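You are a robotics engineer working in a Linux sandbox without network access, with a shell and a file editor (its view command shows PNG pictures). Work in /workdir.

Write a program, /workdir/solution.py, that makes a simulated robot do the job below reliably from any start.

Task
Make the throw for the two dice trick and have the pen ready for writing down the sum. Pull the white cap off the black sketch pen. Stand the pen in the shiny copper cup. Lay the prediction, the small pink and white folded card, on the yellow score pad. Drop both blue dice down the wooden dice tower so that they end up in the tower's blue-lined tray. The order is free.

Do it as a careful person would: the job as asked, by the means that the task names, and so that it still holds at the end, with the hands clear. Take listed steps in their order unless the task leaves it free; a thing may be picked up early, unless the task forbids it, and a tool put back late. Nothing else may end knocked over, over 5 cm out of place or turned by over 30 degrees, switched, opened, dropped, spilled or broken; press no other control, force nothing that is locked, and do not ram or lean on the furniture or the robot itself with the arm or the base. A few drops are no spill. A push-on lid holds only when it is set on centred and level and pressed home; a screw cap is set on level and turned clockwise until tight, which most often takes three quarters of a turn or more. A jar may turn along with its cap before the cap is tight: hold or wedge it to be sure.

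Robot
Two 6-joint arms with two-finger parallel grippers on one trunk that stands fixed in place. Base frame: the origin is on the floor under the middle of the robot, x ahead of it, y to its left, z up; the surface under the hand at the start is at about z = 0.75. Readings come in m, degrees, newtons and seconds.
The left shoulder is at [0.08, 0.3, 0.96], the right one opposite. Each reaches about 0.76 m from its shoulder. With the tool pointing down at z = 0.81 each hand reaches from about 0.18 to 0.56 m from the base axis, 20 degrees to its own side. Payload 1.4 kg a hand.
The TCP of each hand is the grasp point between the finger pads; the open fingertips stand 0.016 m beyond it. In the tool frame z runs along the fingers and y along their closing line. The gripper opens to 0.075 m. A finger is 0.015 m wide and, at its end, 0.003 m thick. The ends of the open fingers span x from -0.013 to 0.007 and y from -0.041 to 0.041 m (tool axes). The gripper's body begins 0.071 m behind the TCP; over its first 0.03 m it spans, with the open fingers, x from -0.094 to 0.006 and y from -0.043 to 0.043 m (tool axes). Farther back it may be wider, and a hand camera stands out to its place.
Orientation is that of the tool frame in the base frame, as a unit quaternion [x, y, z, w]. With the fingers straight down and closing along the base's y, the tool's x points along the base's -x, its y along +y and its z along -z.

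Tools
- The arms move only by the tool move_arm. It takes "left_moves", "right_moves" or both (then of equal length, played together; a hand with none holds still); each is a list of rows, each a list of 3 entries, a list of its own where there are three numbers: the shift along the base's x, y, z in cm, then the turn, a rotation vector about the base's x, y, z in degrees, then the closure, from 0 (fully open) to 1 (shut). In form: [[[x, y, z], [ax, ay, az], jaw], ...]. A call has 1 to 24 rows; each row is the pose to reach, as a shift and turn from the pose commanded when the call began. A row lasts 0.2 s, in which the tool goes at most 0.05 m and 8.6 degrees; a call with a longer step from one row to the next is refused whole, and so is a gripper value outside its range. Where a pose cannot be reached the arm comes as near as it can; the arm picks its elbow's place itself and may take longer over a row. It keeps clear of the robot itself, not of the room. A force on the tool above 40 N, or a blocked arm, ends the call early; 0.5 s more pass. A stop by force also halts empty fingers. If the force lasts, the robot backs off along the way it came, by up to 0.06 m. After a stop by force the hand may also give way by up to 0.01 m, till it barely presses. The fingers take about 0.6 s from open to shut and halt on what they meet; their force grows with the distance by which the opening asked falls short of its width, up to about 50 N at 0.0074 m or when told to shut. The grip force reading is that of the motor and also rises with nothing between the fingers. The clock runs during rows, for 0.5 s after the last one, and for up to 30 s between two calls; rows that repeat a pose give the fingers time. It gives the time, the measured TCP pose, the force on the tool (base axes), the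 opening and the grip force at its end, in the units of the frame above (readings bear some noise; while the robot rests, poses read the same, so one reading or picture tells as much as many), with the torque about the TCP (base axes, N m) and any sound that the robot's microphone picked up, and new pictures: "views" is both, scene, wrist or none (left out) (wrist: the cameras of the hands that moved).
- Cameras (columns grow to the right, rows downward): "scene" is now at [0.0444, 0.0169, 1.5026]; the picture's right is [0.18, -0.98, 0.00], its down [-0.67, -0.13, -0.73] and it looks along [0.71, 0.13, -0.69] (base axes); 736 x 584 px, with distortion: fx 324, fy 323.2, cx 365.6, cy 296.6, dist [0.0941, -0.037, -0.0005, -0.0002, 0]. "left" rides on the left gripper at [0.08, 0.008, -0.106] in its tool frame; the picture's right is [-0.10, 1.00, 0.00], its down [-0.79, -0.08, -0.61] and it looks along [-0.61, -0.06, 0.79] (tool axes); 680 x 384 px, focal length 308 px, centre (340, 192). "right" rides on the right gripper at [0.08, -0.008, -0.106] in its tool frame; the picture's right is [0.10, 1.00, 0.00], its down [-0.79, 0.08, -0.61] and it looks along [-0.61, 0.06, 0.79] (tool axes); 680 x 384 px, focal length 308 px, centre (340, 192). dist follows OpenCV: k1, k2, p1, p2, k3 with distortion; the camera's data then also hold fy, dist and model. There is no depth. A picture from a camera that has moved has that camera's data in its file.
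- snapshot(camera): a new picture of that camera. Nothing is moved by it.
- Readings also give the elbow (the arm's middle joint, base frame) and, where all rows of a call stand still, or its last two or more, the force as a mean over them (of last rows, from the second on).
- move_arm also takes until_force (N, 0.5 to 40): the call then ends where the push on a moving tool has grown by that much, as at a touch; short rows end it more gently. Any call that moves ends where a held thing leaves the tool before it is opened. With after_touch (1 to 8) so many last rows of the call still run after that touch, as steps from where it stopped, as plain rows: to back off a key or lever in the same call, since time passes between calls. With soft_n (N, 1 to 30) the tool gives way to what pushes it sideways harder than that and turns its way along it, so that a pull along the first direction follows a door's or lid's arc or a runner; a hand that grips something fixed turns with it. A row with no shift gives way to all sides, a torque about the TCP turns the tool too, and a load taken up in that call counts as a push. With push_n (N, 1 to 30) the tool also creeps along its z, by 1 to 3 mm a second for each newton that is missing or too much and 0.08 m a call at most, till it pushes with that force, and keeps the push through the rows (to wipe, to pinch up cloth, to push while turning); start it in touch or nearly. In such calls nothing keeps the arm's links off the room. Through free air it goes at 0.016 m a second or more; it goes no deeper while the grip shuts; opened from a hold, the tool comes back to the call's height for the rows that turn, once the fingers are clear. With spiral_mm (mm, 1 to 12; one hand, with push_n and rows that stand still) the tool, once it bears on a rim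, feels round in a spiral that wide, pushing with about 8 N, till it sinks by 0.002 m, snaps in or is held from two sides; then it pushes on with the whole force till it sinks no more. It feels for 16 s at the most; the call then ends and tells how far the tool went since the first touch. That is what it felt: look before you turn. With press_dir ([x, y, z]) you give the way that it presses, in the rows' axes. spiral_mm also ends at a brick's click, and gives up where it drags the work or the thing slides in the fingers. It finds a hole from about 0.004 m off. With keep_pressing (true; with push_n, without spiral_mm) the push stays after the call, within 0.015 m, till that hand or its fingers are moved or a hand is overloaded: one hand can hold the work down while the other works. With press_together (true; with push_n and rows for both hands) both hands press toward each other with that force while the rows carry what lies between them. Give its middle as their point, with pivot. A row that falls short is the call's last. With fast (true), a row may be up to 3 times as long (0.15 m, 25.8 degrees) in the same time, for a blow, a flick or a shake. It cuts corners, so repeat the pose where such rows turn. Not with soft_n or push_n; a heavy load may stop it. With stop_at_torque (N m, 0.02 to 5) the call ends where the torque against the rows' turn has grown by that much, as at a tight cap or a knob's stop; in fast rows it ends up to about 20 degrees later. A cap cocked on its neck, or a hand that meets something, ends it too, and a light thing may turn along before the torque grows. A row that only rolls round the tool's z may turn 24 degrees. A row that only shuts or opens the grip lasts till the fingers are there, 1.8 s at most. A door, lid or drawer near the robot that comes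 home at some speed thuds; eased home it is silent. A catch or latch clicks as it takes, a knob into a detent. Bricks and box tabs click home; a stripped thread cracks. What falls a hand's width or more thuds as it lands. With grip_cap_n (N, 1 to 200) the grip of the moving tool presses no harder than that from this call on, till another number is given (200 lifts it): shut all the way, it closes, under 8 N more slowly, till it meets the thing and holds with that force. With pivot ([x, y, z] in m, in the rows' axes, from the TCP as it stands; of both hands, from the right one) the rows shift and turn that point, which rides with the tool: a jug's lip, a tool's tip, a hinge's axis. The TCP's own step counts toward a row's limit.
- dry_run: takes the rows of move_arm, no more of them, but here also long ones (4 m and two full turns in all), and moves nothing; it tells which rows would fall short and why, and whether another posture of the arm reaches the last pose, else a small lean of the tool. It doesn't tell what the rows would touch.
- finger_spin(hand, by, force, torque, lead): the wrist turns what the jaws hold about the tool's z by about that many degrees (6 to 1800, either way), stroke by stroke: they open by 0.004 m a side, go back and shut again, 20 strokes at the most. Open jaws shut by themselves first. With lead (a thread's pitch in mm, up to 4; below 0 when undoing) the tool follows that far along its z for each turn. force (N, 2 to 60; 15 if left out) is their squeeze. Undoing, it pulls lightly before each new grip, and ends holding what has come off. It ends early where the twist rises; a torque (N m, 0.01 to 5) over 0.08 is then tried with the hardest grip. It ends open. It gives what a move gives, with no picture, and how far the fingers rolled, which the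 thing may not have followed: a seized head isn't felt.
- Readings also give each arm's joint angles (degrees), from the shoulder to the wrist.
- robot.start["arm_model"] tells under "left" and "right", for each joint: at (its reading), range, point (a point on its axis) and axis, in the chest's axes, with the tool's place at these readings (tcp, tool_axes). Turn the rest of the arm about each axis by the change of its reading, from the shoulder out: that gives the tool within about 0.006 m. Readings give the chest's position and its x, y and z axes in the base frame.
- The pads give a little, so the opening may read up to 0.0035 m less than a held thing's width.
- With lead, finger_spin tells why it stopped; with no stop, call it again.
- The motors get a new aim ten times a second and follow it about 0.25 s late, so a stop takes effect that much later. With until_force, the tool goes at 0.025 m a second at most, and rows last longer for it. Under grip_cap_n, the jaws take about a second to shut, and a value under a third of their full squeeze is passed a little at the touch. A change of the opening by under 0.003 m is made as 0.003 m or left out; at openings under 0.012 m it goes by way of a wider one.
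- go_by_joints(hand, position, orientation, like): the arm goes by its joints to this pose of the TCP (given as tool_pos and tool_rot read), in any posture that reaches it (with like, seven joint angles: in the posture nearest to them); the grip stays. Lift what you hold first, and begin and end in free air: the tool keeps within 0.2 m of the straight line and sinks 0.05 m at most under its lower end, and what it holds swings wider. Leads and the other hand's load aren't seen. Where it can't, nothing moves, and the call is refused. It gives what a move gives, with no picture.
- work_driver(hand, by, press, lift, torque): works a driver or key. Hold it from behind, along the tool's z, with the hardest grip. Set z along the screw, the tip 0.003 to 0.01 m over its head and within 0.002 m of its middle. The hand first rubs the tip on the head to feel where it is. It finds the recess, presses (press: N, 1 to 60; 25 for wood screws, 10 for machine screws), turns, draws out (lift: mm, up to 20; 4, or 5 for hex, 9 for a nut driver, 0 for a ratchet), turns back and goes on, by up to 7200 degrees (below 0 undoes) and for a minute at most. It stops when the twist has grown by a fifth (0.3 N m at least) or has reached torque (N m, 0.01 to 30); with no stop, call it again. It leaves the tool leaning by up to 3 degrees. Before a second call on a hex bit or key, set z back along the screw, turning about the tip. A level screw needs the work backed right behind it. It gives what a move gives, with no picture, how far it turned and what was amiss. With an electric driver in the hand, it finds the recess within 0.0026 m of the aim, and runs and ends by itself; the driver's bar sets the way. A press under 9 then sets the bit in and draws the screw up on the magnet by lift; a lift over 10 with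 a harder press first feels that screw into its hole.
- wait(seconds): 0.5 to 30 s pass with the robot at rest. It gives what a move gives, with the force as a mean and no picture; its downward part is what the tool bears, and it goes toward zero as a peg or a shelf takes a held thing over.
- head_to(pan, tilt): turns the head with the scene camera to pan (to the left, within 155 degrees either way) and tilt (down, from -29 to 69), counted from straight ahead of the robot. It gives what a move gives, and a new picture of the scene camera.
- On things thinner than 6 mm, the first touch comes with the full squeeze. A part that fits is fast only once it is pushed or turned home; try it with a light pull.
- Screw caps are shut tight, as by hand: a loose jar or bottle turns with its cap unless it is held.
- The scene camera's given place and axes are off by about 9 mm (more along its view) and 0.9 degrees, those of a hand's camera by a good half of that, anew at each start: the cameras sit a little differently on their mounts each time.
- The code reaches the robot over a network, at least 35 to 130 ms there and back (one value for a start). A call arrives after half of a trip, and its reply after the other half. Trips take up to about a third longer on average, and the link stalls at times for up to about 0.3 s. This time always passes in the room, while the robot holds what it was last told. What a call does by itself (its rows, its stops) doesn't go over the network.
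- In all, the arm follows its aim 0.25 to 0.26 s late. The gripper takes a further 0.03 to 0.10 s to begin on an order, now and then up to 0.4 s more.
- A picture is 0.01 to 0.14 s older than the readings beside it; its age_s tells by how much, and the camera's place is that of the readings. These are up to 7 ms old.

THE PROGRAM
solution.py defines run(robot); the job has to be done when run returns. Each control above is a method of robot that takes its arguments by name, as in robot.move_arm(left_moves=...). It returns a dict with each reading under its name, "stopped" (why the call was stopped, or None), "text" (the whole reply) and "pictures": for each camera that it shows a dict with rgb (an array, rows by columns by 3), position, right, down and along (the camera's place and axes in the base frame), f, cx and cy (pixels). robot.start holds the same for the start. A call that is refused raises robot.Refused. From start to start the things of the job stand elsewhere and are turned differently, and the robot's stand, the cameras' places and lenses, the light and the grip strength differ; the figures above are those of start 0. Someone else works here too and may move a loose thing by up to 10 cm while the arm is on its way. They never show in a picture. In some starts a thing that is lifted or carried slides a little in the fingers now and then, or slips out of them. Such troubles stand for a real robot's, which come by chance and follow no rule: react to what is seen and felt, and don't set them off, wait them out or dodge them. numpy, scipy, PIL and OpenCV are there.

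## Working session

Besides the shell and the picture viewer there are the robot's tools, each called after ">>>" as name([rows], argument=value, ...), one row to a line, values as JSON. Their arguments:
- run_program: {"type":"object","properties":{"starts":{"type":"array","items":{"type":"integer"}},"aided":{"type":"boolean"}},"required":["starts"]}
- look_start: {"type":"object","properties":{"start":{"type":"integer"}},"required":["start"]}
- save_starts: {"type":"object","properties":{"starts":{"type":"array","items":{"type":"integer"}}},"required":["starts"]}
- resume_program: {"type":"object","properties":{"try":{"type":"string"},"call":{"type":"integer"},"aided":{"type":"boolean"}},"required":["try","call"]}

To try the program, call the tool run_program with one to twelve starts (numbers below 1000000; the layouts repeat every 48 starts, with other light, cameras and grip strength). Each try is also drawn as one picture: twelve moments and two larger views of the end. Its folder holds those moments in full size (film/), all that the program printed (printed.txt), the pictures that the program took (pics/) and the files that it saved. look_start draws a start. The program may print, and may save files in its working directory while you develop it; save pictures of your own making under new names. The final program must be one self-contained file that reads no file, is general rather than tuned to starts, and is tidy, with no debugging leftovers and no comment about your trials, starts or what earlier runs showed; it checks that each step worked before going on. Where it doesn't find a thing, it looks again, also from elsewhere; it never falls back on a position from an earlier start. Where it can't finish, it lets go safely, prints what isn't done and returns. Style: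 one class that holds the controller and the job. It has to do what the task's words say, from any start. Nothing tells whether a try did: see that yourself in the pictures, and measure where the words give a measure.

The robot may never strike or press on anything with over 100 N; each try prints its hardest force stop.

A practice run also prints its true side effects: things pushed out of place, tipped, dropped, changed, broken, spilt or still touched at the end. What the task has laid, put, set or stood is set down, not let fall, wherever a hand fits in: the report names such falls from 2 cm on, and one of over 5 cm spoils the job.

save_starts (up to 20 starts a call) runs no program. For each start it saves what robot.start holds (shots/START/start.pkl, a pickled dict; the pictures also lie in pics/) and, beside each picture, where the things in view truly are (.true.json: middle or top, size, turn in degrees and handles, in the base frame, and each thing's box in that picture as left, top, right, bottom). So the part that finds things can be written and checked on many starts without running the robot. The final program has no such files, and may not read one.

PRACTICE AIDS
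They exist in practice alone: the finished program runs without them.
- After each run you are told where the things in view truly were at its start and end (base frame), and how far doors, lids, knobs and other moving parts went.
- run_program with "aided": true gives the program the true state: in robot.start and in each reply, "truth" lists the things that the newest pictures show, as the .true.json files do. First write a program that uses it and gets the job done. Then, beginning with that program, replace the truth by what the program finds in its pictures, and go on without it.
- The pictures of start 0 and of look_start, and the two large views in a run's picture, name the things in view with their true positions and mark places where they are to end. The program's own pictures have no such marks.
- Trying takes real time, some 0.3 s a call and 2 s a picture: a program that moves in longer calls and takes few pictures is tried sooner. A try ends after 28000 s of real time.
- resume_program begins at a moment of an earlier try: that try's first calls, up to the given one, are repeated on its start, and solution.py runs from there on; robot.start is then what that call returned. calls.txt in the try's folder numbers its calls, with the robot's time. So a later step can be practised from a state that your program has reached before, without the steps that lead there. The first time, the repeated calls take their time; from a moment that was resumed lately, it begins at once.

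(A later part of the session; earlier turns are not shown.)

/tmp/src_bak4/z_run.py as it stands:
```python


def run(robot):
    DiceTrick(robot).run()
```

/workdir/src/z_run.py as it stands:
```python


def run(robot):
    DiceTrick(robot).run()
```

```bash
cd /workdir && cat dev/build.sh && dev/build.sh && wc -l solution.py && awk 'length>120' solution.py | wc -l && python3 -c "import ast;ast.parse(open('solution.py').read())" && sed -n 1,420p solution.py
```

```text
#!/bin/bash
# usage: build.sh [extra dev files]; concatenates the sources
cd /workdir; cat src/[a-y]_*.py > /tmp/core.py
if [ $# -eq 0 ]; then cat /tmp/core.py src/z_run.py > solution.py; else cat /tmp/core.py dev/rec.py "$@" > solution.py; fi
python3 -m py_compile solution.py
1703 solution.py
0
"""Two dice trick: dice down the tower, card on the pad, pen uncapped and stood in the cup.

The arms and cameras are only roughly calibrated, so every hand picture is matched against the
head camera's picture of the mottled table top. That refines a model of the joint and mount errors,
and all things and poses are then handled in one true frame (metres, degrees).
"""
from collections import Counter, namedtuple
from contextlib import suppress
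from itertools import product

import cv2
import numpy as np
from scipy.optimize import least_squares
from scipy.sparse.csgraph import dijkstra
from scipy.spatial.distance import cdist
from scipy.spatial.transform import Rotation

HANDS = ("left", "right")
SIDE = {"left": 1, "right": -1}
OTHER = {"left": "right", "right": "left"}
TABLE = 0.75
MOST_STEPS, MOST_SETBACKS = 30, 8
UP = np.array([0.0, 0.0, 1.0])

# The arm: six joints, from the shoulder to the wrist.
UPPER_ARM, FOREARM, WRIST, ELBOW_BEND = 0.264, 0.2522, 0.074, 13.76
WRIST_TO_TCP = np.array([0.044, 0.0, 0.1663])
JOINT_LOW = np.array([-140.0, -84.0, 31.0, -85.0, 6.0, -114.0])
JOINT_HIGH = np.array([140.0, 114.0, 168.0, 85.0, 174.0, 114.0])
JOINT_FRICTION = np.array([0.15, 0.6, 0.4, 0.25, 0.28, 0.28])
JOINT_PLAY = np.array([0.15, 0.12, 0.15, 0.25, 0.25, 0.3])
JOINT_SWEEP = np.radians([0.55, 0.55, 0.45, 0.25, 0.18, 0.11])
PARKED = np.array([-70.0, 4.0, 104.0, 66.0, 90.0, 0.0])
FULL_OPENING = 0.075
FINGERTIP = np.array([(0.006, 0.0, 0.0155), (-0.005, 0.0, 0.015)])
PINCH, PINCH_IN_AIR = np.array([0.001, 0.0, 0.01]), np.array([-0.001, 0.0, 0.006])
PALM = np.array([-0.03, 0.0, -0.045])
SIGHT = np.array([-0.42, 0.0, 0.91])
HOVER = 0.05
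MARGIN = 0.004
TRUNK = [(np.array([0.0, 0.0, 0.8]), np.eye(3), np.array([0.17, 0.45, 0.078]), 0.0),
         (np.array([0.0, 0.0, 1.2]), np.eye(3), 0.4 * UP, 0.08),
         (np.array([0.06, 0.3, 0.91]), np.eye(3), 0.09 * UP, 0.07),
         (np.array([0.06, -0.3, 0.91]), np.eye(3), 0.09 * UP, 0.07)]

# Expected size of the calibration errors. Head: turn and shift of its camera. Each arm: joint
# zeros, sag under torque, play under gravity, turn and shift of its camera.
HEAD_ERROR = [0.6, 0.6, 0.6, 0.005, 0.005, 0.012]
ARM_ERROR = [0.8, 0.8, 0.8, 2.0, 2.0, 3.5, 0.05, 0.08, 0.3, 0.3, 0.15, 0.15,
             0.35, 0.35, 0.35, 0.0035, 0.0035, 0.007]
ERROR_SIZE = np.array(HEAD_ERROR + ARM_ERROR + ARM_ERROR)
ERROR_PART = {"scene": slice(0, 6), "left": slice(6, 24), "right": slice(24, 42)}

# The map of the table top.
MAP_CORNER, MAP_CELL, MAP_SHAPE = np.array([0.16, -0.72]), 0.002, (420, 720)
CLUTTER_HEIGHT = 0.03
SEARCH_SPOTS = [np.array([x, y, TABLE]) for x, y in ((0.42, 0.36), (0.66, 0.36), (0.68, 0.1), (0.42, 0.1),
                                                     (0.42, -0.16), (0.66, -0.16), (0.68, -0.42), (0.42, -0.42))]

# The things. Like a pose of the TCP, a place is a point and axes; its point is level with the underside.
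DIE = 0.018
CUP_RIM, CUP_FOOT, CUP_HEIGHT, CUP_FLOOR = 0.039, 0.022, 0.081, 0.004
PAD_HALF, PAD_BINDING, PAD_HEIGHT = (0.0525, 0.065), 0.018, 0.008
CARD_HALF, LEAF_LENGTH, LEAF_SLOPE = (0.022, 0.0145), 0.029, 60.0
PEN_LENGTH, PEN_RADIUS, BARREL_END = 0.128, 0.004, 0.104
CAP_LENGTH, CAP_RADIUS = 0.034, 0.005
TRAY_HALF, TRAY_HEIGHT, TRAY_FLOOR, TRAY_WALL = (0.056, 0.135), 0.03, 0.008, 0.008
SHAFT_MIDDLE, SHAFT_HALF, SHAFT_HEIGHT = 0.079, 0.048, 0.23
BAFFLE_END, OVER_TRAY = np.array([0.0, 0.089, 0.18]), np.array([0.0, -0.09, 0.074])


# ---------------------------------------------------------------------------- geometry

def rot_x(degrees):
    c, s = np.cos(np.radians(degrees)), np.sin(np.radians(degrees))
    return np.array([[1, 0, 0], [0, c, -s], [0, s, c]])


def rot_y(degrees):
    c, s = np.cos(np.radians(degrees)), np.sin(np.radians(degrees))
    return np.array([[c, 0, s], [0, 1, 0], [-s, 0, c]])


def rot_z(degrees):
    c, s = np.cos(np.radians(degrees)), np.sin(np.radians(degrees))
    return np.array([[c, -s, 0], [s, c, 0], [0, 0, 1]])


def rot_vector(vector):
    return cv2.Rodrigues(np.radians(vector))[0]


def turn_between(before, after):
    """Rotation vector, in degrees about the base's axes, from one orientation to another."""
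    return Rotation.from_matrix(after @ before.T).as_rotvec(degrees=True)


def wrap(degrees, period=360.0):
    return (degrees + period / 2) % period - period / 2


def heading_of(vector):
    return np.degrees(np.arctan2(vector[1], vector[0]))


def length(vector):
    return float(np.linalg.norm(vector))


def placed(pose, points):
    return points @ pose[1].T + pose[0]


def chain(outer, inner):
    return placed(outer, inner[0]), outer[1] @ inner[1]


def undo(pose):
    return -pose[0] @ pose[1], pose[1].T


def raised(pose, rise):
    return pose[0] + rise * UP, pose[1]


def drawn_back(pose, stroke):
    """A pose of the TCP shifted level, against the way that the fingers point."""
    return pose[0] - stroke * rot_z(heading_of(pose[1][:, 2]))[:, 0], pose[1]


def lying(point, heading, level=TABLE):
    return np.array([point[0], point[1], level]), rot_z(heading)


def first(option):
    return option[0]


def tool_axes(heading, tilt=0.0, roll=0.0):
    """Fingers tilted from straight down toward a heading; unrolled, they close level."""
    return rot_z(heading) @ rot_y(180.0 - tilt) @ rot_z(roll)


def arm_base(hand):
    return np.array([0.06, 0.3 * SIDE[hand], 0.96])


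def range_from(hand, point):
    return length((point[:2] - arm_base(hand)[:2]))


def hands_by_range(point):
    return sorted(HANDS, key=lambda hand: range_from(hand, point))


def bearing_from(hand, point):
    return heading_of(point[:2] - arm_base(hand)[:2])


def arm_chain(hand, joints):
    """Shoulder, elbow, the two wrist joints, the axis of the second, the TCP and the tool's axes."""
    side = SIDE[hand]
    swing = rot_z(-side * joints[0])
    shoulder = arm_base(hand) + 0.02 * swing[:, 0]
    elbow = shoulder + UPPER_ARM * swing @ rot_y(joints[1])[:, 2]
    pitch_joint = elbow + FOREARM * swing @ rot_y(joints[1] + joints[2] - ELBOW_BEND)[:, 2]
    pitched = swing @ rot_y(joints[1] + joints[2] + joints[3])
    yaw_joint = pitch_joint + WRIST * pitched[:, 2]
    axes = pitched @ rot_x(-side * (joints[4] - 90.0)) @ rot_z(-side * joints[5])
    return shoulder, elbow, pitch_joint, yaw_joint, -pitched[:, 0], yaw_joint + axes @ WRIST_TO_TCP, axes


def forward(hand, joints):
    return arm_chain(hand, joints)[-2:]


def inverse(hand, position, axes):
    """The joint angles for a pose of the TCP, or None where it is out of reach."""
    side = SIDE[hand]
    wrist = position - axes @ WRIST_TO_TCP - arm_base(hand)
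    swing = heading_of(wrist)
    local = rot_z(-swing) @ axes
    pitch = np.degrees(np.arctan2(local[0, 2], local[2, 2])) % 360
    yaw = -np.degrees(np.arcsin(np.clip(local[1, 2], -1, 1)))
    roll = heading_of((rot_y(pitch) @ rot_x(yaw)).T @ local[:, 0])
    out = np.hypot(wrist[0], wrist[1]) - 0.02 - WRIST * np.sin(np.radians(pitch))
    up = wrist[2] - WRIST * np.cos(np.radians(pitch))
    cosine = (out ** 2 + up ** 2 - UPPER_ARM ** 2 - FOREARM ** 2) / (2 * UPPER_ARM * FOREARM)
    if abs(cosine) > 1:
        return None
    bend = np.arccos(cosine)
    lift = np.degrees(np.arctan2(out, up) - np.arctan2(FOREARM * np.sin(bend), UPPER_ARM + FOREARM * cosine))
    elbow = np.degrees(bend) + ELBOW_BEND
    return np.array([-side * swing, lift, elbow, pitch - lift - elbow, 90.0 - side * yaw, -side * roll])


def solve(hand, position, axes):
    """The joint angles for a pose of the TCP, or None where they would leave their ranges."""
    joints = inverse(hand, position, axes)
    return joints if joints is not None and (JOINT_LOW < joints).all() and (joints < JOINT_HIGH).all() else None


def gravity_torques(hand, joints):
    """Rough torque of the arm's weight on the shoulder, the elbow and the first two wrist joints."""
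    shoulder, elbow, pitch_joint, yaw_joint, yaw_axis, _, axes = arm_chain(hand, joints)
    centres = np.array([(shoulder + elbow) / 2, (elbow + pitch_joint) / 2, (pitch_joint + yaw_joint) / 2,
                        yaw_joint, yaw_joint + 0.06 * axes[:, 2]])
    weights = np.array([14.0, 10.0, 4.5, 4.0, 6.0])
    pitch_axis = rot_z(-SIDE[hand] * joints[0])[:, 1]
    hinges = ((shoulder, pitch_axis, 0), (elbow, pitch_axis, 1), (pitch_joint, pitch_axis, 2),
              (yaw_joint, SIDE[hand] * yaw_axis, 4))
    levers = [(weights[link:] @ (centres[link:] - point), axis) for point, axis, link in hinges]
    return np.array([lever[0] * axis[1] - lever[1] * axis[0] for lever, axis in levers])


def joint_errors(errors, torques):
    """How far the joints truly stand from their readings."""
    offsets = errors[:6].copy()
    offsets[1:5] += (errors[6:10] + [0.04, 0.06, 0.15, 0.15]) * torques
    offsets[3:5] += (errors[10:12] + 0.1) * np.tanh(torques[2:] / 0.05)
    return offsets


def box(low, high):
    return np.array(list(product(*zip(low, high))), float)


def ring(radius, height, count=20):
    angles = np.linspace(0, 2 * np.pi, count, endpoint=False)
    return np.stack([radius * np.cos(angles), radius * np.sin(angles), np.full(count, height)], axis=1)


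def finger_solids(opening):
    """Convex pieces of the fingers and the gripper's body, in the tool frame."""
    tip = [(6, 0, 15.5), (6, 3, 15.5), (-4, 0, 15), (-4, 3, 15)]
    waist = [(6, 0, -10), (6, 7.3, -10), (-29.5, 0, -10)]
    root = [(6, 23.5, -50), (6, 25, -70), (6, 0, -70), (-70, 0, -50), (-94, 0, -60), (-94, 25, -60)]
    solids = [(np.array(piece) / 1000 + [0, opening / 2, 0]) * [1, side, 1]
              for side in (1, -1) for piece in (tip + waist, waist + root)]
    return solids + [box((-0.094, -0.05, -0.09), (0.006, 0.05, -0.064))]


def hand_spheres(opening, mount):
    """Spheres (x, y, z, radius) that cover the hand and its camera, in the tool frame."""
    finger = np.array([(5, 1.5, 14, 2), (-7, 1.5, 13, 3), (2, 3, 0, 4), (0, 5, -15, 6), (-2, 9, -32, 9),
                       (-5, 13, -55, 12), (-17, 3, 0, 4), (-28, 4, -15, 6), (-42, 7, -34, 9),
                       (-62, 10, -52, 11), (-84, 13, -65, 12), (-35, 13, -58, 13)]) / 1000
    finger = finger + [0, opening / 2, 0, 0]
    rail = [(x, y, -0.078, 0.016) for x in (-0.008, -0.044, -0.08) for y in (-0.03, 0.0, 0.03)]
    motors = [(-0.044, 0, -0.11, 0.032), (-0.044, 0, -0.165, 0.034), (-0.08, 0, -0.10, 0.018)]
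    stalk = [(x, 0, -0.116, 0.008) for x in (0.0, 0.025, 0.05, 0.07)]
    camera = mount[0] + box((-0.011, -0.011, -0.023), (0.011, 0.011, -0.001)) @ mount[1]
    return np.vstack([finger, finger * [1, -1, 1, 1], rail, motors, stalk, np.c_[camera, np.full(8, 0.002)]])


def arm_spheres(hand, joints, on_hand):
    """Spheres that cover the arm from the elbow on, in the base frame; those on the hand come first."""
    _, elbow, pitch_joint, yaw_joint, yaw_axis, position, axes = arm_chain(hand, joints)
    links = [(*(yaw_joint + 0.055 * yaw_axis), 0.04), (*pitch_joint, 0.045), (*elbow, 0.055)]
    links += [(*(elbow + share * (pitch_joint - elbow)), 0.042) for share in (0.25, 0.5, 0.75)]
    return np.vstack([np.c_[on_hand[:, :3] @ axes.T + position, on_hand[:, 3]], links])


def arm_solids(hand, joints):
    """Convex solids that cover the arm up to the gripper's body, in the base frame."""
    shoulder, elbow, pitch_joint, yaw_joint, yaw_axis, *pose = arm_chain(hand, joints)
    ball = np.vstack([ring(0.7, -0.7, 8), ring(1, 0, 12), ring(0.7, 0.7, 8), UP, -UP])
    links = ((shoulder, elbow, 0.07), (elbow, pitch_joint, 0.06), (pitch_joint, yaw_joint + 0.055 * yaw_axis, 0.052))
    on_hand = (box((-0.1, -0.045, -0.21), (0.0, 0.045, -0.08)), box((0.0, -0.025, -0.14), (0.105, 0.025, -0.095)))
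    return ([np.vstack([start + radius * ball, end + radius * ball]) for start, end, radius in links] +
            [placed(pose, solid) for solid in on_hand])


def solid_distance(solid, points):
    """Distance of points from a block: centre, axes, half sizes and the radius round its z axis."""
    centre, axes, half, radius = solid
    beyond = np.abs((points - centre) @ axes) - half
    flat = np.linalg.norm(np.maximum(beyond[:, :2], 0), axis=1) + np.minimum(beyond[:, :2].max(axis=1), 0) - radius
    return np.hypot(np.maximum(flat, 0), np.maximum(beyond[:, 2], 0)) + np.minimum(np.maximum(flat, beyond[:, 2]), 0)


# ---------------------------------------------------------------------------- pictures

def ramp(values, low, high):
    return np.clip((values - low) / (high - low), 0, 1)


def disc(radius):
    return cv2.getStructuringElement(cv2.MORPH_ELLIPSE, (2 * radius + 1,) * 2)


def make_view(picture, zoom=1):
    """A picture without lens distortion, split into log colour ratios and brightness."""
    lens = np.array([[picture["f"], 0, picture["cx"]], [0, picture.get("fy", picture["f"]), picture["cy"]], [0, 0, 1]])
    rgb = np.asarray(picture["rgb"], np.float32)
    zoomed = np.diag([zoom, zoom, 1.0]) @ lens
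    if zoom != 1 or "dist" in picture:
        size = (rgb.shape[1] * zoom, rgb.shape[0] * zoom)
        maps = cv2.initUndistortRectifyMap(lens, np.array(picture.get("dist", [0.0] * 5), float), None, zoomed,
                                           size, cv2.CV_32FC1)
        rgb = cv2.remap(rgb, *maps, cv2.INTER_LINEAR)
    smooth = cv2.GaussianBlur(rgb, (0, 0), 0.9) + 4
    return {"lens": zoomed, "red": np.log(smooth[..., 0] / smooth[..., 1]), "light": smooth[..., 1].copy(),
            "warm": np.log(smooth[..., 1] / smooth[..., 2]), "colours": {}, "grounds": {}, "zoom": zoom,
            "valid": np.ones(rgb.shape[:2], np.float32), "at": np.array(picture["position"], float),
            "axes": np.array([picture["right"], picture["down"], picture["along"]], float)}


def project(view, points):
    seen = (points - view["at"]) @ view["axes"].T @ view["lens"].T
    return seen[..., :2] / np.maximum(seen[..., 2:], 0.005)


def sight_lines(view, pixels):
    """Directions, in the camera's own axes, through pixels."""
    return np.c_[pixels, np.ones(len(pixels))] @ np.linalg.inv(view["lens"]).T


def onto_level(at, directions, height):
    return at + directions * (height - at[2]) / np.minimum(directions[:, 2:], -1e-3)


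def map_points(cells):
    return np.c_[MAP_CORNER + MAP_CELL * np.asarray(cells, float), np.full(len(cells), TABLE)]


def map_range(point):
    """The distance of each cell of the map from a point."""
    rows, columns = np.ogrid[:MAP_SHAPE[0], :MAP_SHAPE[1]]
    row, column = (point[:2] - MAP_CORNER) / MAP_CELL
    return np.hypot(rows - row, columns - column) * MAP_CELL


def map_distance(taken):
    """The distance of each cell of the map from the nearest one that is taken."""
    return cv2.distanceTransform(np.uint8(~taken), cv2.DIST_L2, 5).clip(0, 500) * MAP_CELL


def map_cells(points):
    cells = np.rint((np.atleast_2d(points)[:, :2] - MAP_CORNER) / MAP_CELL).astype(int)
    return tuple(np.clip(cells, 0, np.array(MAP_SHAPE) - 1).T)


def to_map(view, image, height=TABLE):
    """An image laid flat on a level plane: rows run along x, columns along y."""
    plane = np.array([[0, MAP_CELL, MAP_CORNER[0]], [MAP_CELL, 0, MAP_CORNER[1]], [0, 0, height]])
    plane[:, 2] -= view["at"]
    warp = view["lens"] @ view["axes"] @ plane
    flat = cv2.warpPerspective(image, warp, MAP_SHAPE[::-1], flags=cv2.INTER_LINEAR | cv2.WARP_INVERSE_MAP)
    rows, columns = np.ogrid[:MAP_SHAPE[0], :MAP_SHAPE[1]]
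    return flat * (warp[2, 0] * columns + warp[2, 1] * rows + warp[2, 2] > 0.02)


def paint(image, view, solids, value, margin=0):
    """Draws the outlines of convex solids, filled, into an image."""
    for solid in solids:
        ahead = solid[(solid - view["at"]) @ view["axes"][2] > 0.01]
        if len(ahead):
            hull = cv2.convexHull(np.clip(project(view, ahead), -4000, 4000).astype(np.int32))
            cv2.fillConvexPoly(image, hull, value)
            cv2.polylines(image, [hull], True, value, 2 * margin + 1)
    return image


def bare_table(view):
    red, warm = view["red"], view["warm"]
    bare = (red > 0.24) & (red + warm < 1.3) & (warm > -0.3) & (warm < np.minimum(1.2 * red - 0.1, 0.45))
    return bare.astype(np.float32) * view["valid"]


def table_points(view):
    """Points all over the table top: the convex hull of the largest stretch of its colour."""
    bare = cv2.morphologyEx(bare_table(view).astype(np.uint8), cv2.MORPH_OPEN, np.ones((13, 13)))
    outline = max(cv2.findContours(bare, cv2.RETR_EXTERNAL, cv2.CHAIN_APPROX_SIMPLE)[0], key=cv2.contourArea)
    inside = cv2.fillConvexPoly(np.zeros_like(bare), cv2.convexHull(outline), 1)
    pixels = np.argwhere(inside[::6, ::6])[:, ::-1] * 6
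    return onto_level(view["at"], sight_lines(view, pixels) @ view["axes"], TABLE)


def table_pattern(view, farthest=2.0):
    """The table top's mottling on the map, with even contrast, and where it is known."""
    known = to_map(view, cv2.erode(bare_table(view), np.ones((9, 9)))) > 0.99
    known = (known & (map_range(view["at"]) < farthest)).astype(np.float32)
    red = to_map(view, view["red"]).astype(np.float32)

    def local_mean(image, size):
        return cv2.GaussianBlur(image * known, (0, 0), size) / (cv2.GaussianBlur(known, (0, 0), size) + 1e-3)

    detail = local_mean(red, 1.2) - local_mean(red, 4.5)
    return np.clip(detail / (local_mean(np.abs(detail), 8) + 0.003), -2.5, 2.5) * known, known


def match_patches(seen, reference, reach, most=70, half=14):
    """Map cells of patches of one table pattern, and where they lie in another."""
    (pattern, known), (target, target_known) = seen, reference
    size, border = 2 * half + 1, half + reach
    usable = (cv2.blur(known, (size, size)) > 0.7) & (cv2.blur(target_known, (size, size)) > 0.5)
    target = np.pad(target, border)
    cells = np.argwhere(usable[half:-half:6, half:-half:6]) * 6 + half
    sources, found = [], []
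    for row, column in cells[np.random.default_rng(0).permutation(len(cells))[:most]]:
        fit = cv2.matchTemplate(target[row:row + 2 * border + 1, column:column + 2 * border + 1],
                                pattern[row - half:row + half + 1, column - half:column + half + 1],
                                cv2.TM_CCOEFF_NORMED)
        i, j = np.unravel_index(fit.argmax(), fit.shape)
        if fit[i, j] > 0.4 and 0 < min(i, j) and max(i, j) < 2 * reach:
            peak = [(a - c) / (2 * min(a - 2 * b + c, -1e-6)) for a, b, c in (fit[i - 1:i + 2, j], fit[i, j - 1:j + 2])]
            sources.append((row, column))
            found.append((row + i - reach + peak[0], column + j - reach + peak[1]))
    return np.array(sources, float), np.array(found, float)


def agreeing_matches(sources, found, tolerance):
    """Only the matches that one view of a plane explains."""
    if len(sources) < 10:
        return [], []
    _, agree = cv2.findHomography(sources, found, cv2.RANSAC, tolerance)
    agree = np.zeros(len(sources), bool) if agree is None else agree.ravel() > 0
    if agree.sum() < max(10, 0.3 * len(sources)):
        return [], []
```

```bash
cd /workdir && sed -n 420,850p solution.py
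```

```text
        return [], []
    return map_points(sources[agree]), map_points(found[agree])


def climb(score, start, steps, rounds=4):
    """Pattern search for a high score; returns the score and its place."""
    best, steps = np.array(start, float), np.array(steps, float)
    top, tried = score(best), set()
    moves = [move for move in product(*[(1, -1, 0) if step else (0,) for step in steps]) if 0 < np.abs(move).sum() < 3]
    for _ in range(rounds):
        for _ in range(12):
            before = top
            for move in moves:
                trial = best + move * steps
                if (key := tuple(trial.round(7))) not in tried and (value := score(trial)) > top:
                    top, best = value, trial
                tried.add(key)
            if top == before:
                break
        steps = steps / 2
    return top, best


def sample(image, pixels):
    pixels = np.asarray(pixels, np.float32).reshape(-1, 1, 2)
    return cv2.remap(image, pixels, None, cv2.INTER_LINEAR, borderMode=cv2.BORDER_REPLICATE)[:, 0]


def camera_shift(views, mount):
    """How far a hand's camera sits from its given place, by the open fingers' outline, and how clear that is."""
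    corners = np.array([(6, 21.3, -45), (6, 7.3, -10), (6, 5.4, 0), (6, 3.4, 12), (6, 1.5, 15.5), (2, 0, 15.3),
                        (-4, 0, 14), (-15, 0, 4), (-29, 0, -9.5)]) / 1000 + [0, FULL_OPENING / 2, 0]
    stations = np.linspace(0, len(corners) - 1, 57)
    outline = np.stack([np.interp(stations, np.arange(len(corners)), corners[:, k]) for k in range(3)], axis=1)
    images = [np.dstack([view["red"], view["warm"], 0.3 * np.log(view["light"])]) for view in views]

    def contrast(shift, gap):
        steps = []
        for side in (1, -1):
            edge = project({"at": mount[0] + shift, "axes": mount[1], "lens": views[0]["lens"]}, outline * [1, side, 1])
            along = np.gradient(edge, axis=0)
            outward = gap * along[:, ::-1] * [-1, 1] / np.linalg.norm(along, axis=1, keepdims=True)
            steps += [sample(image, edge + outward) - sample(image, edge - outward) for image in images]
        return np.tanh(np.linalg.norm(steps, axis=-1) / 0.35).mean()

    grid = np.array(list(product(range(-5, 6), range(-5, 6), range(-4, 5)))) * [0.0025, 0.0025, 0.006] @ mount[1]
    shift = max(grid, key=lambda s: contrast(s, 5.0))
    axes = mount[1] * [[1], [1], [3]]
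    for gap, step in ((4.0, 0.001), (1.8, 0.0005)):
        quality, more = climb(lambda s: contrast(shift + s @ axes, gap), np.zeros(3), [step] * 3)
        shift = shift + more @ axes
    return shift, quality


# ---------------------------------------------------------------------------- things

def block(half, low, high, middle=(0.0, 0.0)):
    return box((-half[0], -half[1], low), (half[0], half[1], high)) + [*middle, 0.0]


def rod(start, end, radius):
    """A round rod that lies along x."""
    return np.vstack([ring(radius, x, 8)[:, ::-1] for x in (start, end)]) + CAP_RADIUS * UP


HINGE = np.array([(-CARD_HALF[0], -CARD_HALF[1], 0.001), (CARD_HALF[0], -CARD_HALF[1], 0.001)])
CARD = [block(CARD_HALF, 0, 0.001),
        np.vstack([HINGE, HINGE + LEAF_LENGTH * rot_x(LEAF_SLOPE)[:, 1], HINGE + 0.026 * rot_x(45)[:, 1]])]
CUBE = block((DIE / 2, DIE / 2), 0, DIE)
THROW = CUBE + TRAY_FLOOR * UP
TOWER = [block((SHAFT_HALF, SHAFT_HALF), 0, SHAFT_HEIGHT, (0, SHAFT_MIDDLE)), block(TRAY_HALF, 0, TRAY_HEIGHT)]
OPEN_TOWER = [block((SHAFT_HALF, SHAFT_HALF), 0, BAFFLE_END[2], (0, SHAFT_MIDDLE)), TOWER[1]] + [
    block((SHAFT_HALF, 0.001), 0, SHAFT_HEIGHT - 0.004, (0, SHAFT_HALF - 0.003)) @ rot_z(turn) + [0, SHAFT_MIDDLE, 0]
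    for turn in range(0, 360, 90)]
LINING = block((TRAY_HALF[0] - TRAY_WALL, 0.07), 0.018, 0.018, (0, -0.055))
CUP = np.vstack([ring(CUP_FOOT, 0), ring(CUP_RIM, CUP_HEIGHT)])
PAD = block((PAD_HALF[0], PAD_HALF[1] + PAD_BINDING), 0, PAD_HEIGHT)
BARREL, PLUG = rod(0, PEN_LENGTH, PEN_RADIUS), rod(0, 0.005, PEN_RADIUS)
CAP = rod(-CAP_LENGTH / 2, CAP_LENGTH / 2, CAP_RADIUS)
CAP_ON = rod(BARREL_END, BARREL_END + CAP_LENGTH, CAP_RADIUS)
PEN = np.vstack([BARREL[:8], CAP_ON[8:]])

# body: its convex solids. parts: solids, colour and weight of what is matched in pictures. period: the turn
# after which it looks the same. mark: what stands out best. least: the likeness from which it counts as found.
Kind = namedtuple("Kind", "body parts period mark shade least")
KINDS = {
    "tower": Kind(TOWER, [(TOWER, "tower", 0.8), ([LINING], "lining", 0.2)], 360, TOWER[0], "wood", 0.45),
    "cup": Kind([CUP], [([ring(CUP_RIM, CUP_HEIGHT)], "copper", 1)], 0, block((0.03, 0.03), CUP_HEIGHT, CUP_HEIGHT),
                "copper", 0.5),
    "pad": Kind([PAD], [([block(PAD_HALF, 0, PAD_HEIGHT)], "white", 1)], 180, block((0.06, 0.06), 0, 0), "white", 0.65),
    "die": Kind([CUBE], [([CUBE], "blue", 1)], 90, block((DIE / 2, DIE / 2), DIE / 2, DIE / 2), "blue", 0.45),
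    "pen": Kind([PEN], [([PEN], "thin", 0.6), ([CAP_ON], "ivory", 0.4)], 360, PEN, "thin", 0.45),
    "barrel": Kind([BARREL], [([BARREL], "thin", 0.8), ([PLUG], "ivory", 0.2)], 360, BARREL, "thin", 0.45),
    "card": Kind(CARD, [(CARD, "pale", 1)], 360, block((0.017, 0.017), 0.01, 0.01), "pale", 0.58),
    "cap": Kind([CAP], [([CAP], "ivory", 1)], 180, CAP, "ivory", 0.55),
    "throw": Kind([THROW], [([THROW], "spotted", 1)], 90, block((DIE / 2, DIE / 2), DIE, DIE), "spotted", 0.2),
}
TARGETS, DICE = ("tower", "cup", "pad"), ("first die", "second die")


def kind_of(name):
    return KINDS[name.split()[-1]]


def body_of(name, place):
    return [placed(place, solid) for solid in kind_of(name).body]


def middle_of(name, place):
    return placed(place, kind_of(name).mark.mean(axis=0))


def bounds(name, place):
    """Blocks that cover a thing; the tower's mouth is left open."""
    if name == "cup":
        return [(placed(place, (share - 1 / 6) * CUP_HEIGHT * UP), place[1], CUP_HEIGHT / 6 * UP,
                 CUP_FOOT + share * (CUP_RIM - CUP_FOOT)) for share in (1 / 3, 2 / 3, 1)]
    return [(placed(place, (solid.min(axis=0) + solid.max(axis=0)) / 2), place[1], np.ptp(solid, axis=0) / 2, 0.0)
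            for solid in (OPEN_TOWER if name == "tower" else kind_of(name).body)]


def ground(view, name):
    """A channel of a view as it would be with nothing on the table."""
    if name not in view["grounds"]:
        bare = bare_table(view)
        small = [cv2.resize(image, None, fx=0.125, fy=0.125, interpolation=cv2.INTER_AREA)
                 for image in (view[name] * bare, bare)]
        total, weight = (cv2.GaussianBlur(image, (0, 0), 3) + 0.02 * cv2.GaussianBlur(image, (0, 0), 12) +
                         1e-4 * (image.mean() + 1e-3) for image in small)
        view["grounds"][name] = cv2.resize(total / weight, bare.shape[::-1])
    return view["grounds"][name]


def off_median(image):
    """How far each pixel, of values from -1 to 7, lies above the median of its neighbourhood."""
    small = cv2.resize(image, None, fx=0.5, fy=0.5, interpolation=cv2.INTER_AREA)
    median = cv2.medianBlur(np.uint8(np.clip(32 * small + 32.5, 0, 255)), 27)
    return image - cv2.resize(median.astype(np.float32) / 32 - 1, image.shape[::-1])


def colour(view, name):
    """How well each pixel has a named colour, from 0 to 1."""
    red, warm, light = view["red"], view["warm"], view["light"]
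    halo = disc(view["zoom"])

    def of(other):
        return colour(view, other)

    def excess(channel):
        return view[channel] - ground(view, channel)

    recipes = {
        "grey": lambda: ramp(red / ground(view, "red"), 0.85, 0.5) * ramp(red + warm, -0.6, -0.3),
        "gain": lambda: light / ground(view, "light"),
        "pale": lambda: cv2.erode(of("grey") * ramp(of("gain"), 0.5, 0.85), halo),
        "white": lambda: cv2.erode(of("grey") * ramp(of("gain"), 1.3, 1.9), halo),
        "dull": lambda: ramp(off_median(red), -0.08, -0.22),
        "thin": lambda: np.maximum(of("dull"), ramp(np.abs(off_median(np.log(light))), 0.25, 0.5)),
        "ivory": lambda: cv2.erode(ramp(off_median(np.log(light)), 0.25, 0.6) * ramp(red, 0.4, 0.25), halo),
        "lining": lambda: ramp(red + warm, 0.1, -0.3),
        "blue": lambda: cv2.morphologyEx(of("lining"), cv2.MORPH_CLOSE, np.ones((5, 5))),
        "pips": lambda: ramp(cv2.morphologyEx(np.log(light), cv2.MORPH_TOPHAT, disc(4)), 0.12, 0.3) * of("blue"),
        "spotted": lambda: cv2.erode(cv2.dilate(of("pips"), disc(6)), disc(3)),
        "copper": lambda: ramp(excess("red") + excess("warm"), 0.2, 0.55) * ramp(red, 0.4, 0.6),
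        "wood": lambda: ramp(excess("warm") - excess("red"), 0.1, 0.25) * ramp(red, 0.06, 0.14),
        "tower": lambda: np.maximum(of("wood"), ramp(red + warm, 0.3, 0.0) * ramp(of("gain"), 2, 1.5)),
    }
    if name not in view["colours"]:
        view["colours"][name] = recipes[name]().astype(np.float32)
    return view["colours"][name]


def evidence(view, solids, name, unsure=()):
    """A colour's vote and the share that can be seen, within the outlines of convex solids and round them."""
    outlines = [project(view, solid) for solid in solids]
    corners = np.vstack(outlines)
    band = int(np.clip(0.25 * np.sqrt(cv2.contourArea(cv2.convexHull(corners.astype(np.float32)))), 4, 18))
    low, high = corners.min(axis=0).astype(int) - band - 1, corners.max(axis=0).astype(int) + band + 2
    start, end = np.maximum(low, 0), np.minimum(high, view["valid"].shape[::-1])
    if (end <= start).any() or (high - low).max() > 1200:
        return np.zeros((2, 2))
    inside, around = np.zeros((2, *(high - low)[::-1]), np.uint8)
    for outline in outlines:
        hull = cv2.convexHull(np.rint((outline - low) * 16).astype(np.int32))
        cv2.fillConvexPoly(inside, hull, 255, cv2.LINE_AA, 4)
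        cv2.polylines(around, [hull], True, 255, 2 * band, cv2.LINE_AA, 4)
    around = cv2.subtract(around, inside)
    for solid in unsure:
        cv2.fillConvexPoly(around, cv2.convexHull(np.rint(project(view, solid) - low).astype(np.int32)), 0)
    window = np.s_[start[1]:end[1], start[0]:end[0]]
    crop = np.s_[start[1] - low[1]:end[1] - low[1], start[0] - low[0]:end[0] - low[0]]
    valid = view["valid"][window]
    vote = (colour(view, name)[window] - 0.5) * valid
    return np.array([[np.vdot(image, mask[crop].astype(np.float32)) / (cv2.sumElems(mask)[0] + 1)
                      for image in (vote, valid)] for mask in (inside, around)])


def telling_views(name, place, views):
    """The cup is known by its mouth, which has to be seen from above."""
    lines = [view["at"] - middle_of(name, place) for view in views] if name == "cup" else [UP] * len(views)
    return [view for view, line in zip(views, lines) if line[2] > 0.4 * length(line)]


def likeness(name, place, views, sharpness=2):
    """From 0 to 1: how well a thing's colours fill its outline and, with some `sharpness`, end at it."""
    unsure, total = body_of(name, place) if name == "cup" else [], 0.0
    for solids, shade, weight in kind_of(name).parts:
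        votes = np.zeros((2, 2))
        for view in telling_views(name, place, views):
            votes += evidence(view, [placed(place, solid) for solid in solids], shade, unsure)
        fill, spill = votes[:, 0] / np.maximum(votes[:, 1], 0.5)
        total += weight * (0.5 + fill) * (0.5 - spill) ** sharpness
    return total


def share_seen(name, place, views):
    shares = [evidence(view, body_of(name, place), "gain")[0, 1] for view in telling_views(name, place, views)]
    return max(shares, default=0.0)


def fit_place(name, views, middle, headings=None, level=TABLE):
    """The best likeness and place of a thing whose mark lies near a point."""
    kind = kind_of(name)
    size, centre = np.ptp(kind.mark, axis=0)[:2], kind.mark.mean(axis=0)
    steps = np.r_[size / 4, np.clip(12 * size.min() / size.max(), 3, 12) * (kind.period > 0)]

    def improve(place, steps, rounds):
        def varied(values):
            return chain(place, lying(centre + [*values[:2], 0] - rot_z(values[2]) @ centre, values[2], 0.0))

        quality, values = climb(lambda values: likeness(name, varied(values), views), np.zeros(3), steps, rounds)
        return quality, varied(values)

    headings = np.arange(0, max(kind.period, 1), 30) if headings is None else headings
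    rough = [improve(lying(middle - rot_z(heading) @ centre, heading, level), steps * [1, 1, 0], 2)
             for heading in headings]
    return max((improve(place, steps, 5) for _, place in sorted(rough, key=first)[-3:]), key=first)


def without_slide(name, place, last):
    """A rod with a hidden end seems to slide along itself; where it lies on its last line, that is taken back."""
    aside = placed(undo(last), middle_of(name, place))[1]
    turn = wrap(heading_of(place[1][:, 0]) - heading_of(last[1][:, 0]), 180)
    if abs(aside) > 0.01 or abs(turn) > 10:
        return place
    centre = kind_of(name).mark.mean(axis=0)
    return chain(last, lying(centre + [0, aside, 0] - rot_z(turn) @ centre, turn, 0.0))


def find(name, views, region, count=3):
    """Likenesses and places of what looks like a thing in a region of the map."""
    kind = kind_of(name)
    half = np.ptp(kind.mark, axis=0)[:2] / 2 / MAP_CELL
    reach = int(1.8 * half.max()) + 4
    grid = np.stack(np.mgrid[-reach:reach + 1, -reach:reach + 1], axis=-1)
    turns = [0] if half[0] == half[1] else np.arange(0, 180, 25 * half[1] / half[0] + 4)
    low, high = TABLE + kind.mark[:, 2].min(), TABLE + kind.mark[:, 2].max()
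    flat = np.mean([np.minimum(to_map(view, shade * view["valid"], low),
                               1 - to_map(view, (1 - shade) * view["valid"], high))
                    for view in views for shade in [colour(view, kind.shade)]], axis=0)
    answers = []
    for turn in turns:
        beyond = (np.abs(grid @ rot_z(turn)[:2, :2]) - half).max(axis=-1)
        inside, around = beyond < 0, (beyond > 1) & (beyond < 3 + 0.6 * half.min())
        answers.append(cv2.filter2D(flat, -1, (inside / inside.sum() - around / around.sum()).astype(np.float32)))
    best, found = np.max(answers, axis=0) * region, []
    while len(found) < count and best.max() > 0.12:
        cell = np.unravel_index(best.argmax(), best.shape)
        turn, middle = turns[np.argmax([answer[cell] for answer in answers])], map_points([cell])[0]
        headings = np.arange(turn, turn + kind.period, 180) if len(turns) > 1 else None
        found.append(fit_place(name, views, middle, headings))
        best[map_range(middle) < 0.008 + 1.4 * half.max() * MAP_CELL] = 0
    return found


# ---------------------------------------------------------------------------- grasps

def pinch(point, heading, tilt, floor=None, lean=0.0):
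    """The pose of the TCP, in a thing's frame, with the fingertips round a point and `floor` above its underside."""
    axes = rot_x(lean) @ tool_axes(heading, tilt)
    position = np.array(point, float) - axes @ (PINCH_IN_AIR if floor is None else PINCH)
    if floor is not None:
        position[2] = floor - (FINGERTIP @ axes.T)[:, 2].min()
    return position, axes


# Costs and grasps. The card is taken by the faces of its raised leaf, the pen with the fingertips on the table.
TILTS = (0, 15, 30, 42, 52)
DIE_GRASPS = [((wrap(heading, 90) / 20) ** 2 + tilt / 60, pinch((0, 0, DIE / 2), heading, tilt, 0.002))
              for heading in range(0, 360, 15) for tilt in TILTS if heading % 90 != 45]
CARD_GRASPS = [(abs(tilt) / 60 + cost, pinch((0, 0, 0.018), heading, tilt, floor, lean))
               for heading in (0, 180) for tilt in (-30, -15) + TILTS
               for cost, floor, lean in ((0, 0.007, 0), (4, 0.014, 0), (5, 0.01, 15), (5, 0.01, -15),
                                         (9, 0.013, 28), (9, 0.013, -28))]
PEN_GRASPS = [(tilt / 60 + 100 * abs(along - 0.06), pinch((along, 0, PEN_RADIUS), heading, tilt, -0.002))
              for along in (0.06, 0.025, 0.095) for heading in (0, 180) for tilt in TILTS]
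BUTT_GRASPS = [(abs(tilt - 40) / 20, pinch((0.024, 0, PEN_RADIUS), 0, tilt, -0.002)) for tilt in (35, 40, 48)]
CAP_GRASP = pinch((BARREL_END + 0.021, 0, CAP_RADIUS), 180, 52)
CAP_SEAT = np.array([BARREL_END + CAP_LENGTH / 2, 0.0, 0.0]), np.eye(3)
TIP_GRASP = pinch((BARREL_END - 0.012, 0, CAP_RADIUS), 180, 55)
NO_LOAD = np.zeros((0, 4))
OPENINGS = {"die": 0.05, "card": 0.048, "pen": 0.036, "barrel": 0.036, "cap": 0.03}
HELD_WIDTHS = {"die": (0.012, 0.027), "card": (0.004, 0.014), "pen": (0.003, 0.011), "barrel": (0.003, 0.011),
               "cap": (0.004, 0.013)}
DROP_OPENING = 0.03
FALLS = (0.036, 0.043, 0.055, 0.07)
UNGUARDED = 14
RAKE_TIP = np.array([0.012, 0.0, -0.005])
STROKES = (0.07, 0.04, 0.025)
PULLS = (0.07, 0.1)


def opening_for(name):
    return OPENINGS[name.split()[-1]]


def load_spheres(name, grasp):
    """Spheres that mark out a held thing, in the tool frame."""
    points = np.vstack(kind_of(name).body)
    corners = box(points.min(axis=0), points.max(axis=0))
    centres = placed(undo(grasp), np.vstack([corners, (corners + corners.mean(axis=0)) / 2]))
    return np.c_[centres, np.full(len(centres), 0.001)]


def hardship(hand, pose, clearance, rise):
    """How awkward it is to come down onto a pose; infinite where it can't be done."""
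    postures = []
    for step in {0.0, rise}:
        postures.append(solve(hand, *raised(pose, step)))
        if postures[-1] is None:
            return np.inf
    gap, slack = min(map(clearance, postures)), np.minimum(postures - JOINT_LOW, JOINT_HIGH - postures).min()
    return np.inf if gap < 0.002 else 3 * ramp(gap, 0.025, 0.0) ** 2 + ramp(slack, 15, 0)


class DiceTrick:
    """Controls the robot and does the job."""

    def __init__(self, robot):
        self.robot = robot
        self.reading = robot.start
        self.random = np.random.default_rng(0)
        self.errors = np.zeros(len(ERROR_SIZE))
        self.certainty = np.diag(1 / ERROR_SIZE)
        self.play = {hand: np.zeros(6) for hand in HANDS}
        self.aim = {hand: self.read_joints(hand) for hand in HANDS}
        self.closure = {hand: 0.0 for hand in HANDS}
        self.given_mount = {hand: self.read_mount(hand) for hand in HANDS}
        self.given_head = self.backdrop = self.table = None
        self.table_top = self.work_area = self.within_reach = self.room = self.clutter = None
        self.places, self.held = {}, {}
        self.doubts = []
        self.capped = True
        self.delivered = Counter()
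        self.parts = {"both dice down the tower, into its tray": (self.dice_are_thrown, self.throw_die),
                      "the card on the pad": (self.card_is_laid, self.lay_card),
                      "the cap off the pen and the pen in the cup": (self.pen_is_stood, self.stand_pen)}
        self.part, self.done = None, {}
        self.setbacks, self.past_setbacks = 0, Counter()

    # ------------------------------------------------------------------------ calibration

    def read_joints(self, hand):
        return np.delete(np.array(self.reading[hand + "_joint angles"], float), 2)

    def read_mount(self, hand):
        picture = self.reading["pictures"][hand]
        axes = Rotation.from_quat(self.reading[hand + "_tool_rot"]).as_matrix()
        return ((np.array(picture["position"]) - self.reading[hand + "_tool_pos"]) @ axes,
                np.array([picture["right"], picture["down"], picture["along"]]) @ axes)

    def opening(self, hand):
        return self.reading[hand + "_width"]

    def holds(self, hand):
        return self.opening(hand) > 0.002

    def offsets(self, hand, joints):
        return joint_errors(self.errors[ERROR_PART[hand]], gravity_torques(hand, joints)) + self.play[hand]

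    def joints(self, hand):
        read = self.read_joints(hand)
        return read + self.offsets(hand, read)

    def pose(self, hand):
        return forward(hand, self.joints(hand))

    def mount(self, hand):
        """Place and axes of a hand's camera in the tool frame."""
        errors, (at, axes) = self.errors[ERROR_PART[hand]], self.given_mount[hand]
        return at + errors[15:] @ axes, axes @ rot_vector(errors[12:15]).T

    def camera(self, name):
        """Place and axes of a camera in the base frame."""
        if name == "scene":
            errors, (at, axes) = self.errors[ERROR_PART[name]], self.given_head
            return {"at": at + errors[3:] @ axes, "axes": axes @ rot_vector(errors[:3]).T}
        (position, tool), (at, axes) = self.pose(name), self.mount(name)
        return {"at": position + tool @ at, "axes": axes @ tool.T}

    def refine(self, hand, misfit):
        """Fits the errors, and the present play of one arm, to a measurement and to all earlier ones.

        Returns the square root of the errors' information matrix with the measurement in it.
        """
        before, sizes = self.errors.copy(), np.r_[JOINT_PLAY, ERROR_SIZE]

        def residuals(values):
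            self.play[hand], self.errors = np.split(values * sizes, [6])
            play = np.sign(values[:6]) * np.sqrt(4 * np.log1p(values[:6] ** 2 / 4))
            return np.r_[play, self.certainty @ (self.errors - before), misfit()]

        fit = least_squares(residuals, np.r_[np.zeros(6), before] / sizes, method="lm", xtol=1e-4, ftol=1e-4)
        residuals(fit.x)
        return np.linalg.qr(fit.jac / sizes, mode="r")[6:, 6:]

    def calibrate_mount(self, hand, views):
        """Measures the camera's place on the hand from pictures of the open fingers."""
        given, axes = self.given_mount[hand][0], self.mount(hand)[1]
        shift, quality = camera_shift(views, (given, axes))
        if quality > 0.45:
            seen, noise = axes @ (given + shift), [0.0004, 0.0004, 0.0015]
            self.certainty = self.refine(hand, lambda: (self.mount(hand)[1] @ self.mount(hand)[0] - seen) / noise)

    def register(self, hand, view):
        """Refines the calibration by laying a hand's picture of the table over the head's."""
        before = self.errors.copy()
        for reach, tolerance in ((32, 4.0), (6, 1.2)):
            view.update(self.camera(hand))
            self.backdrop.update(self.camera("scene"))
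            matches = match_patches(table_pattern(view, 0.42), table_pattern(self.backdrop), reach)
```

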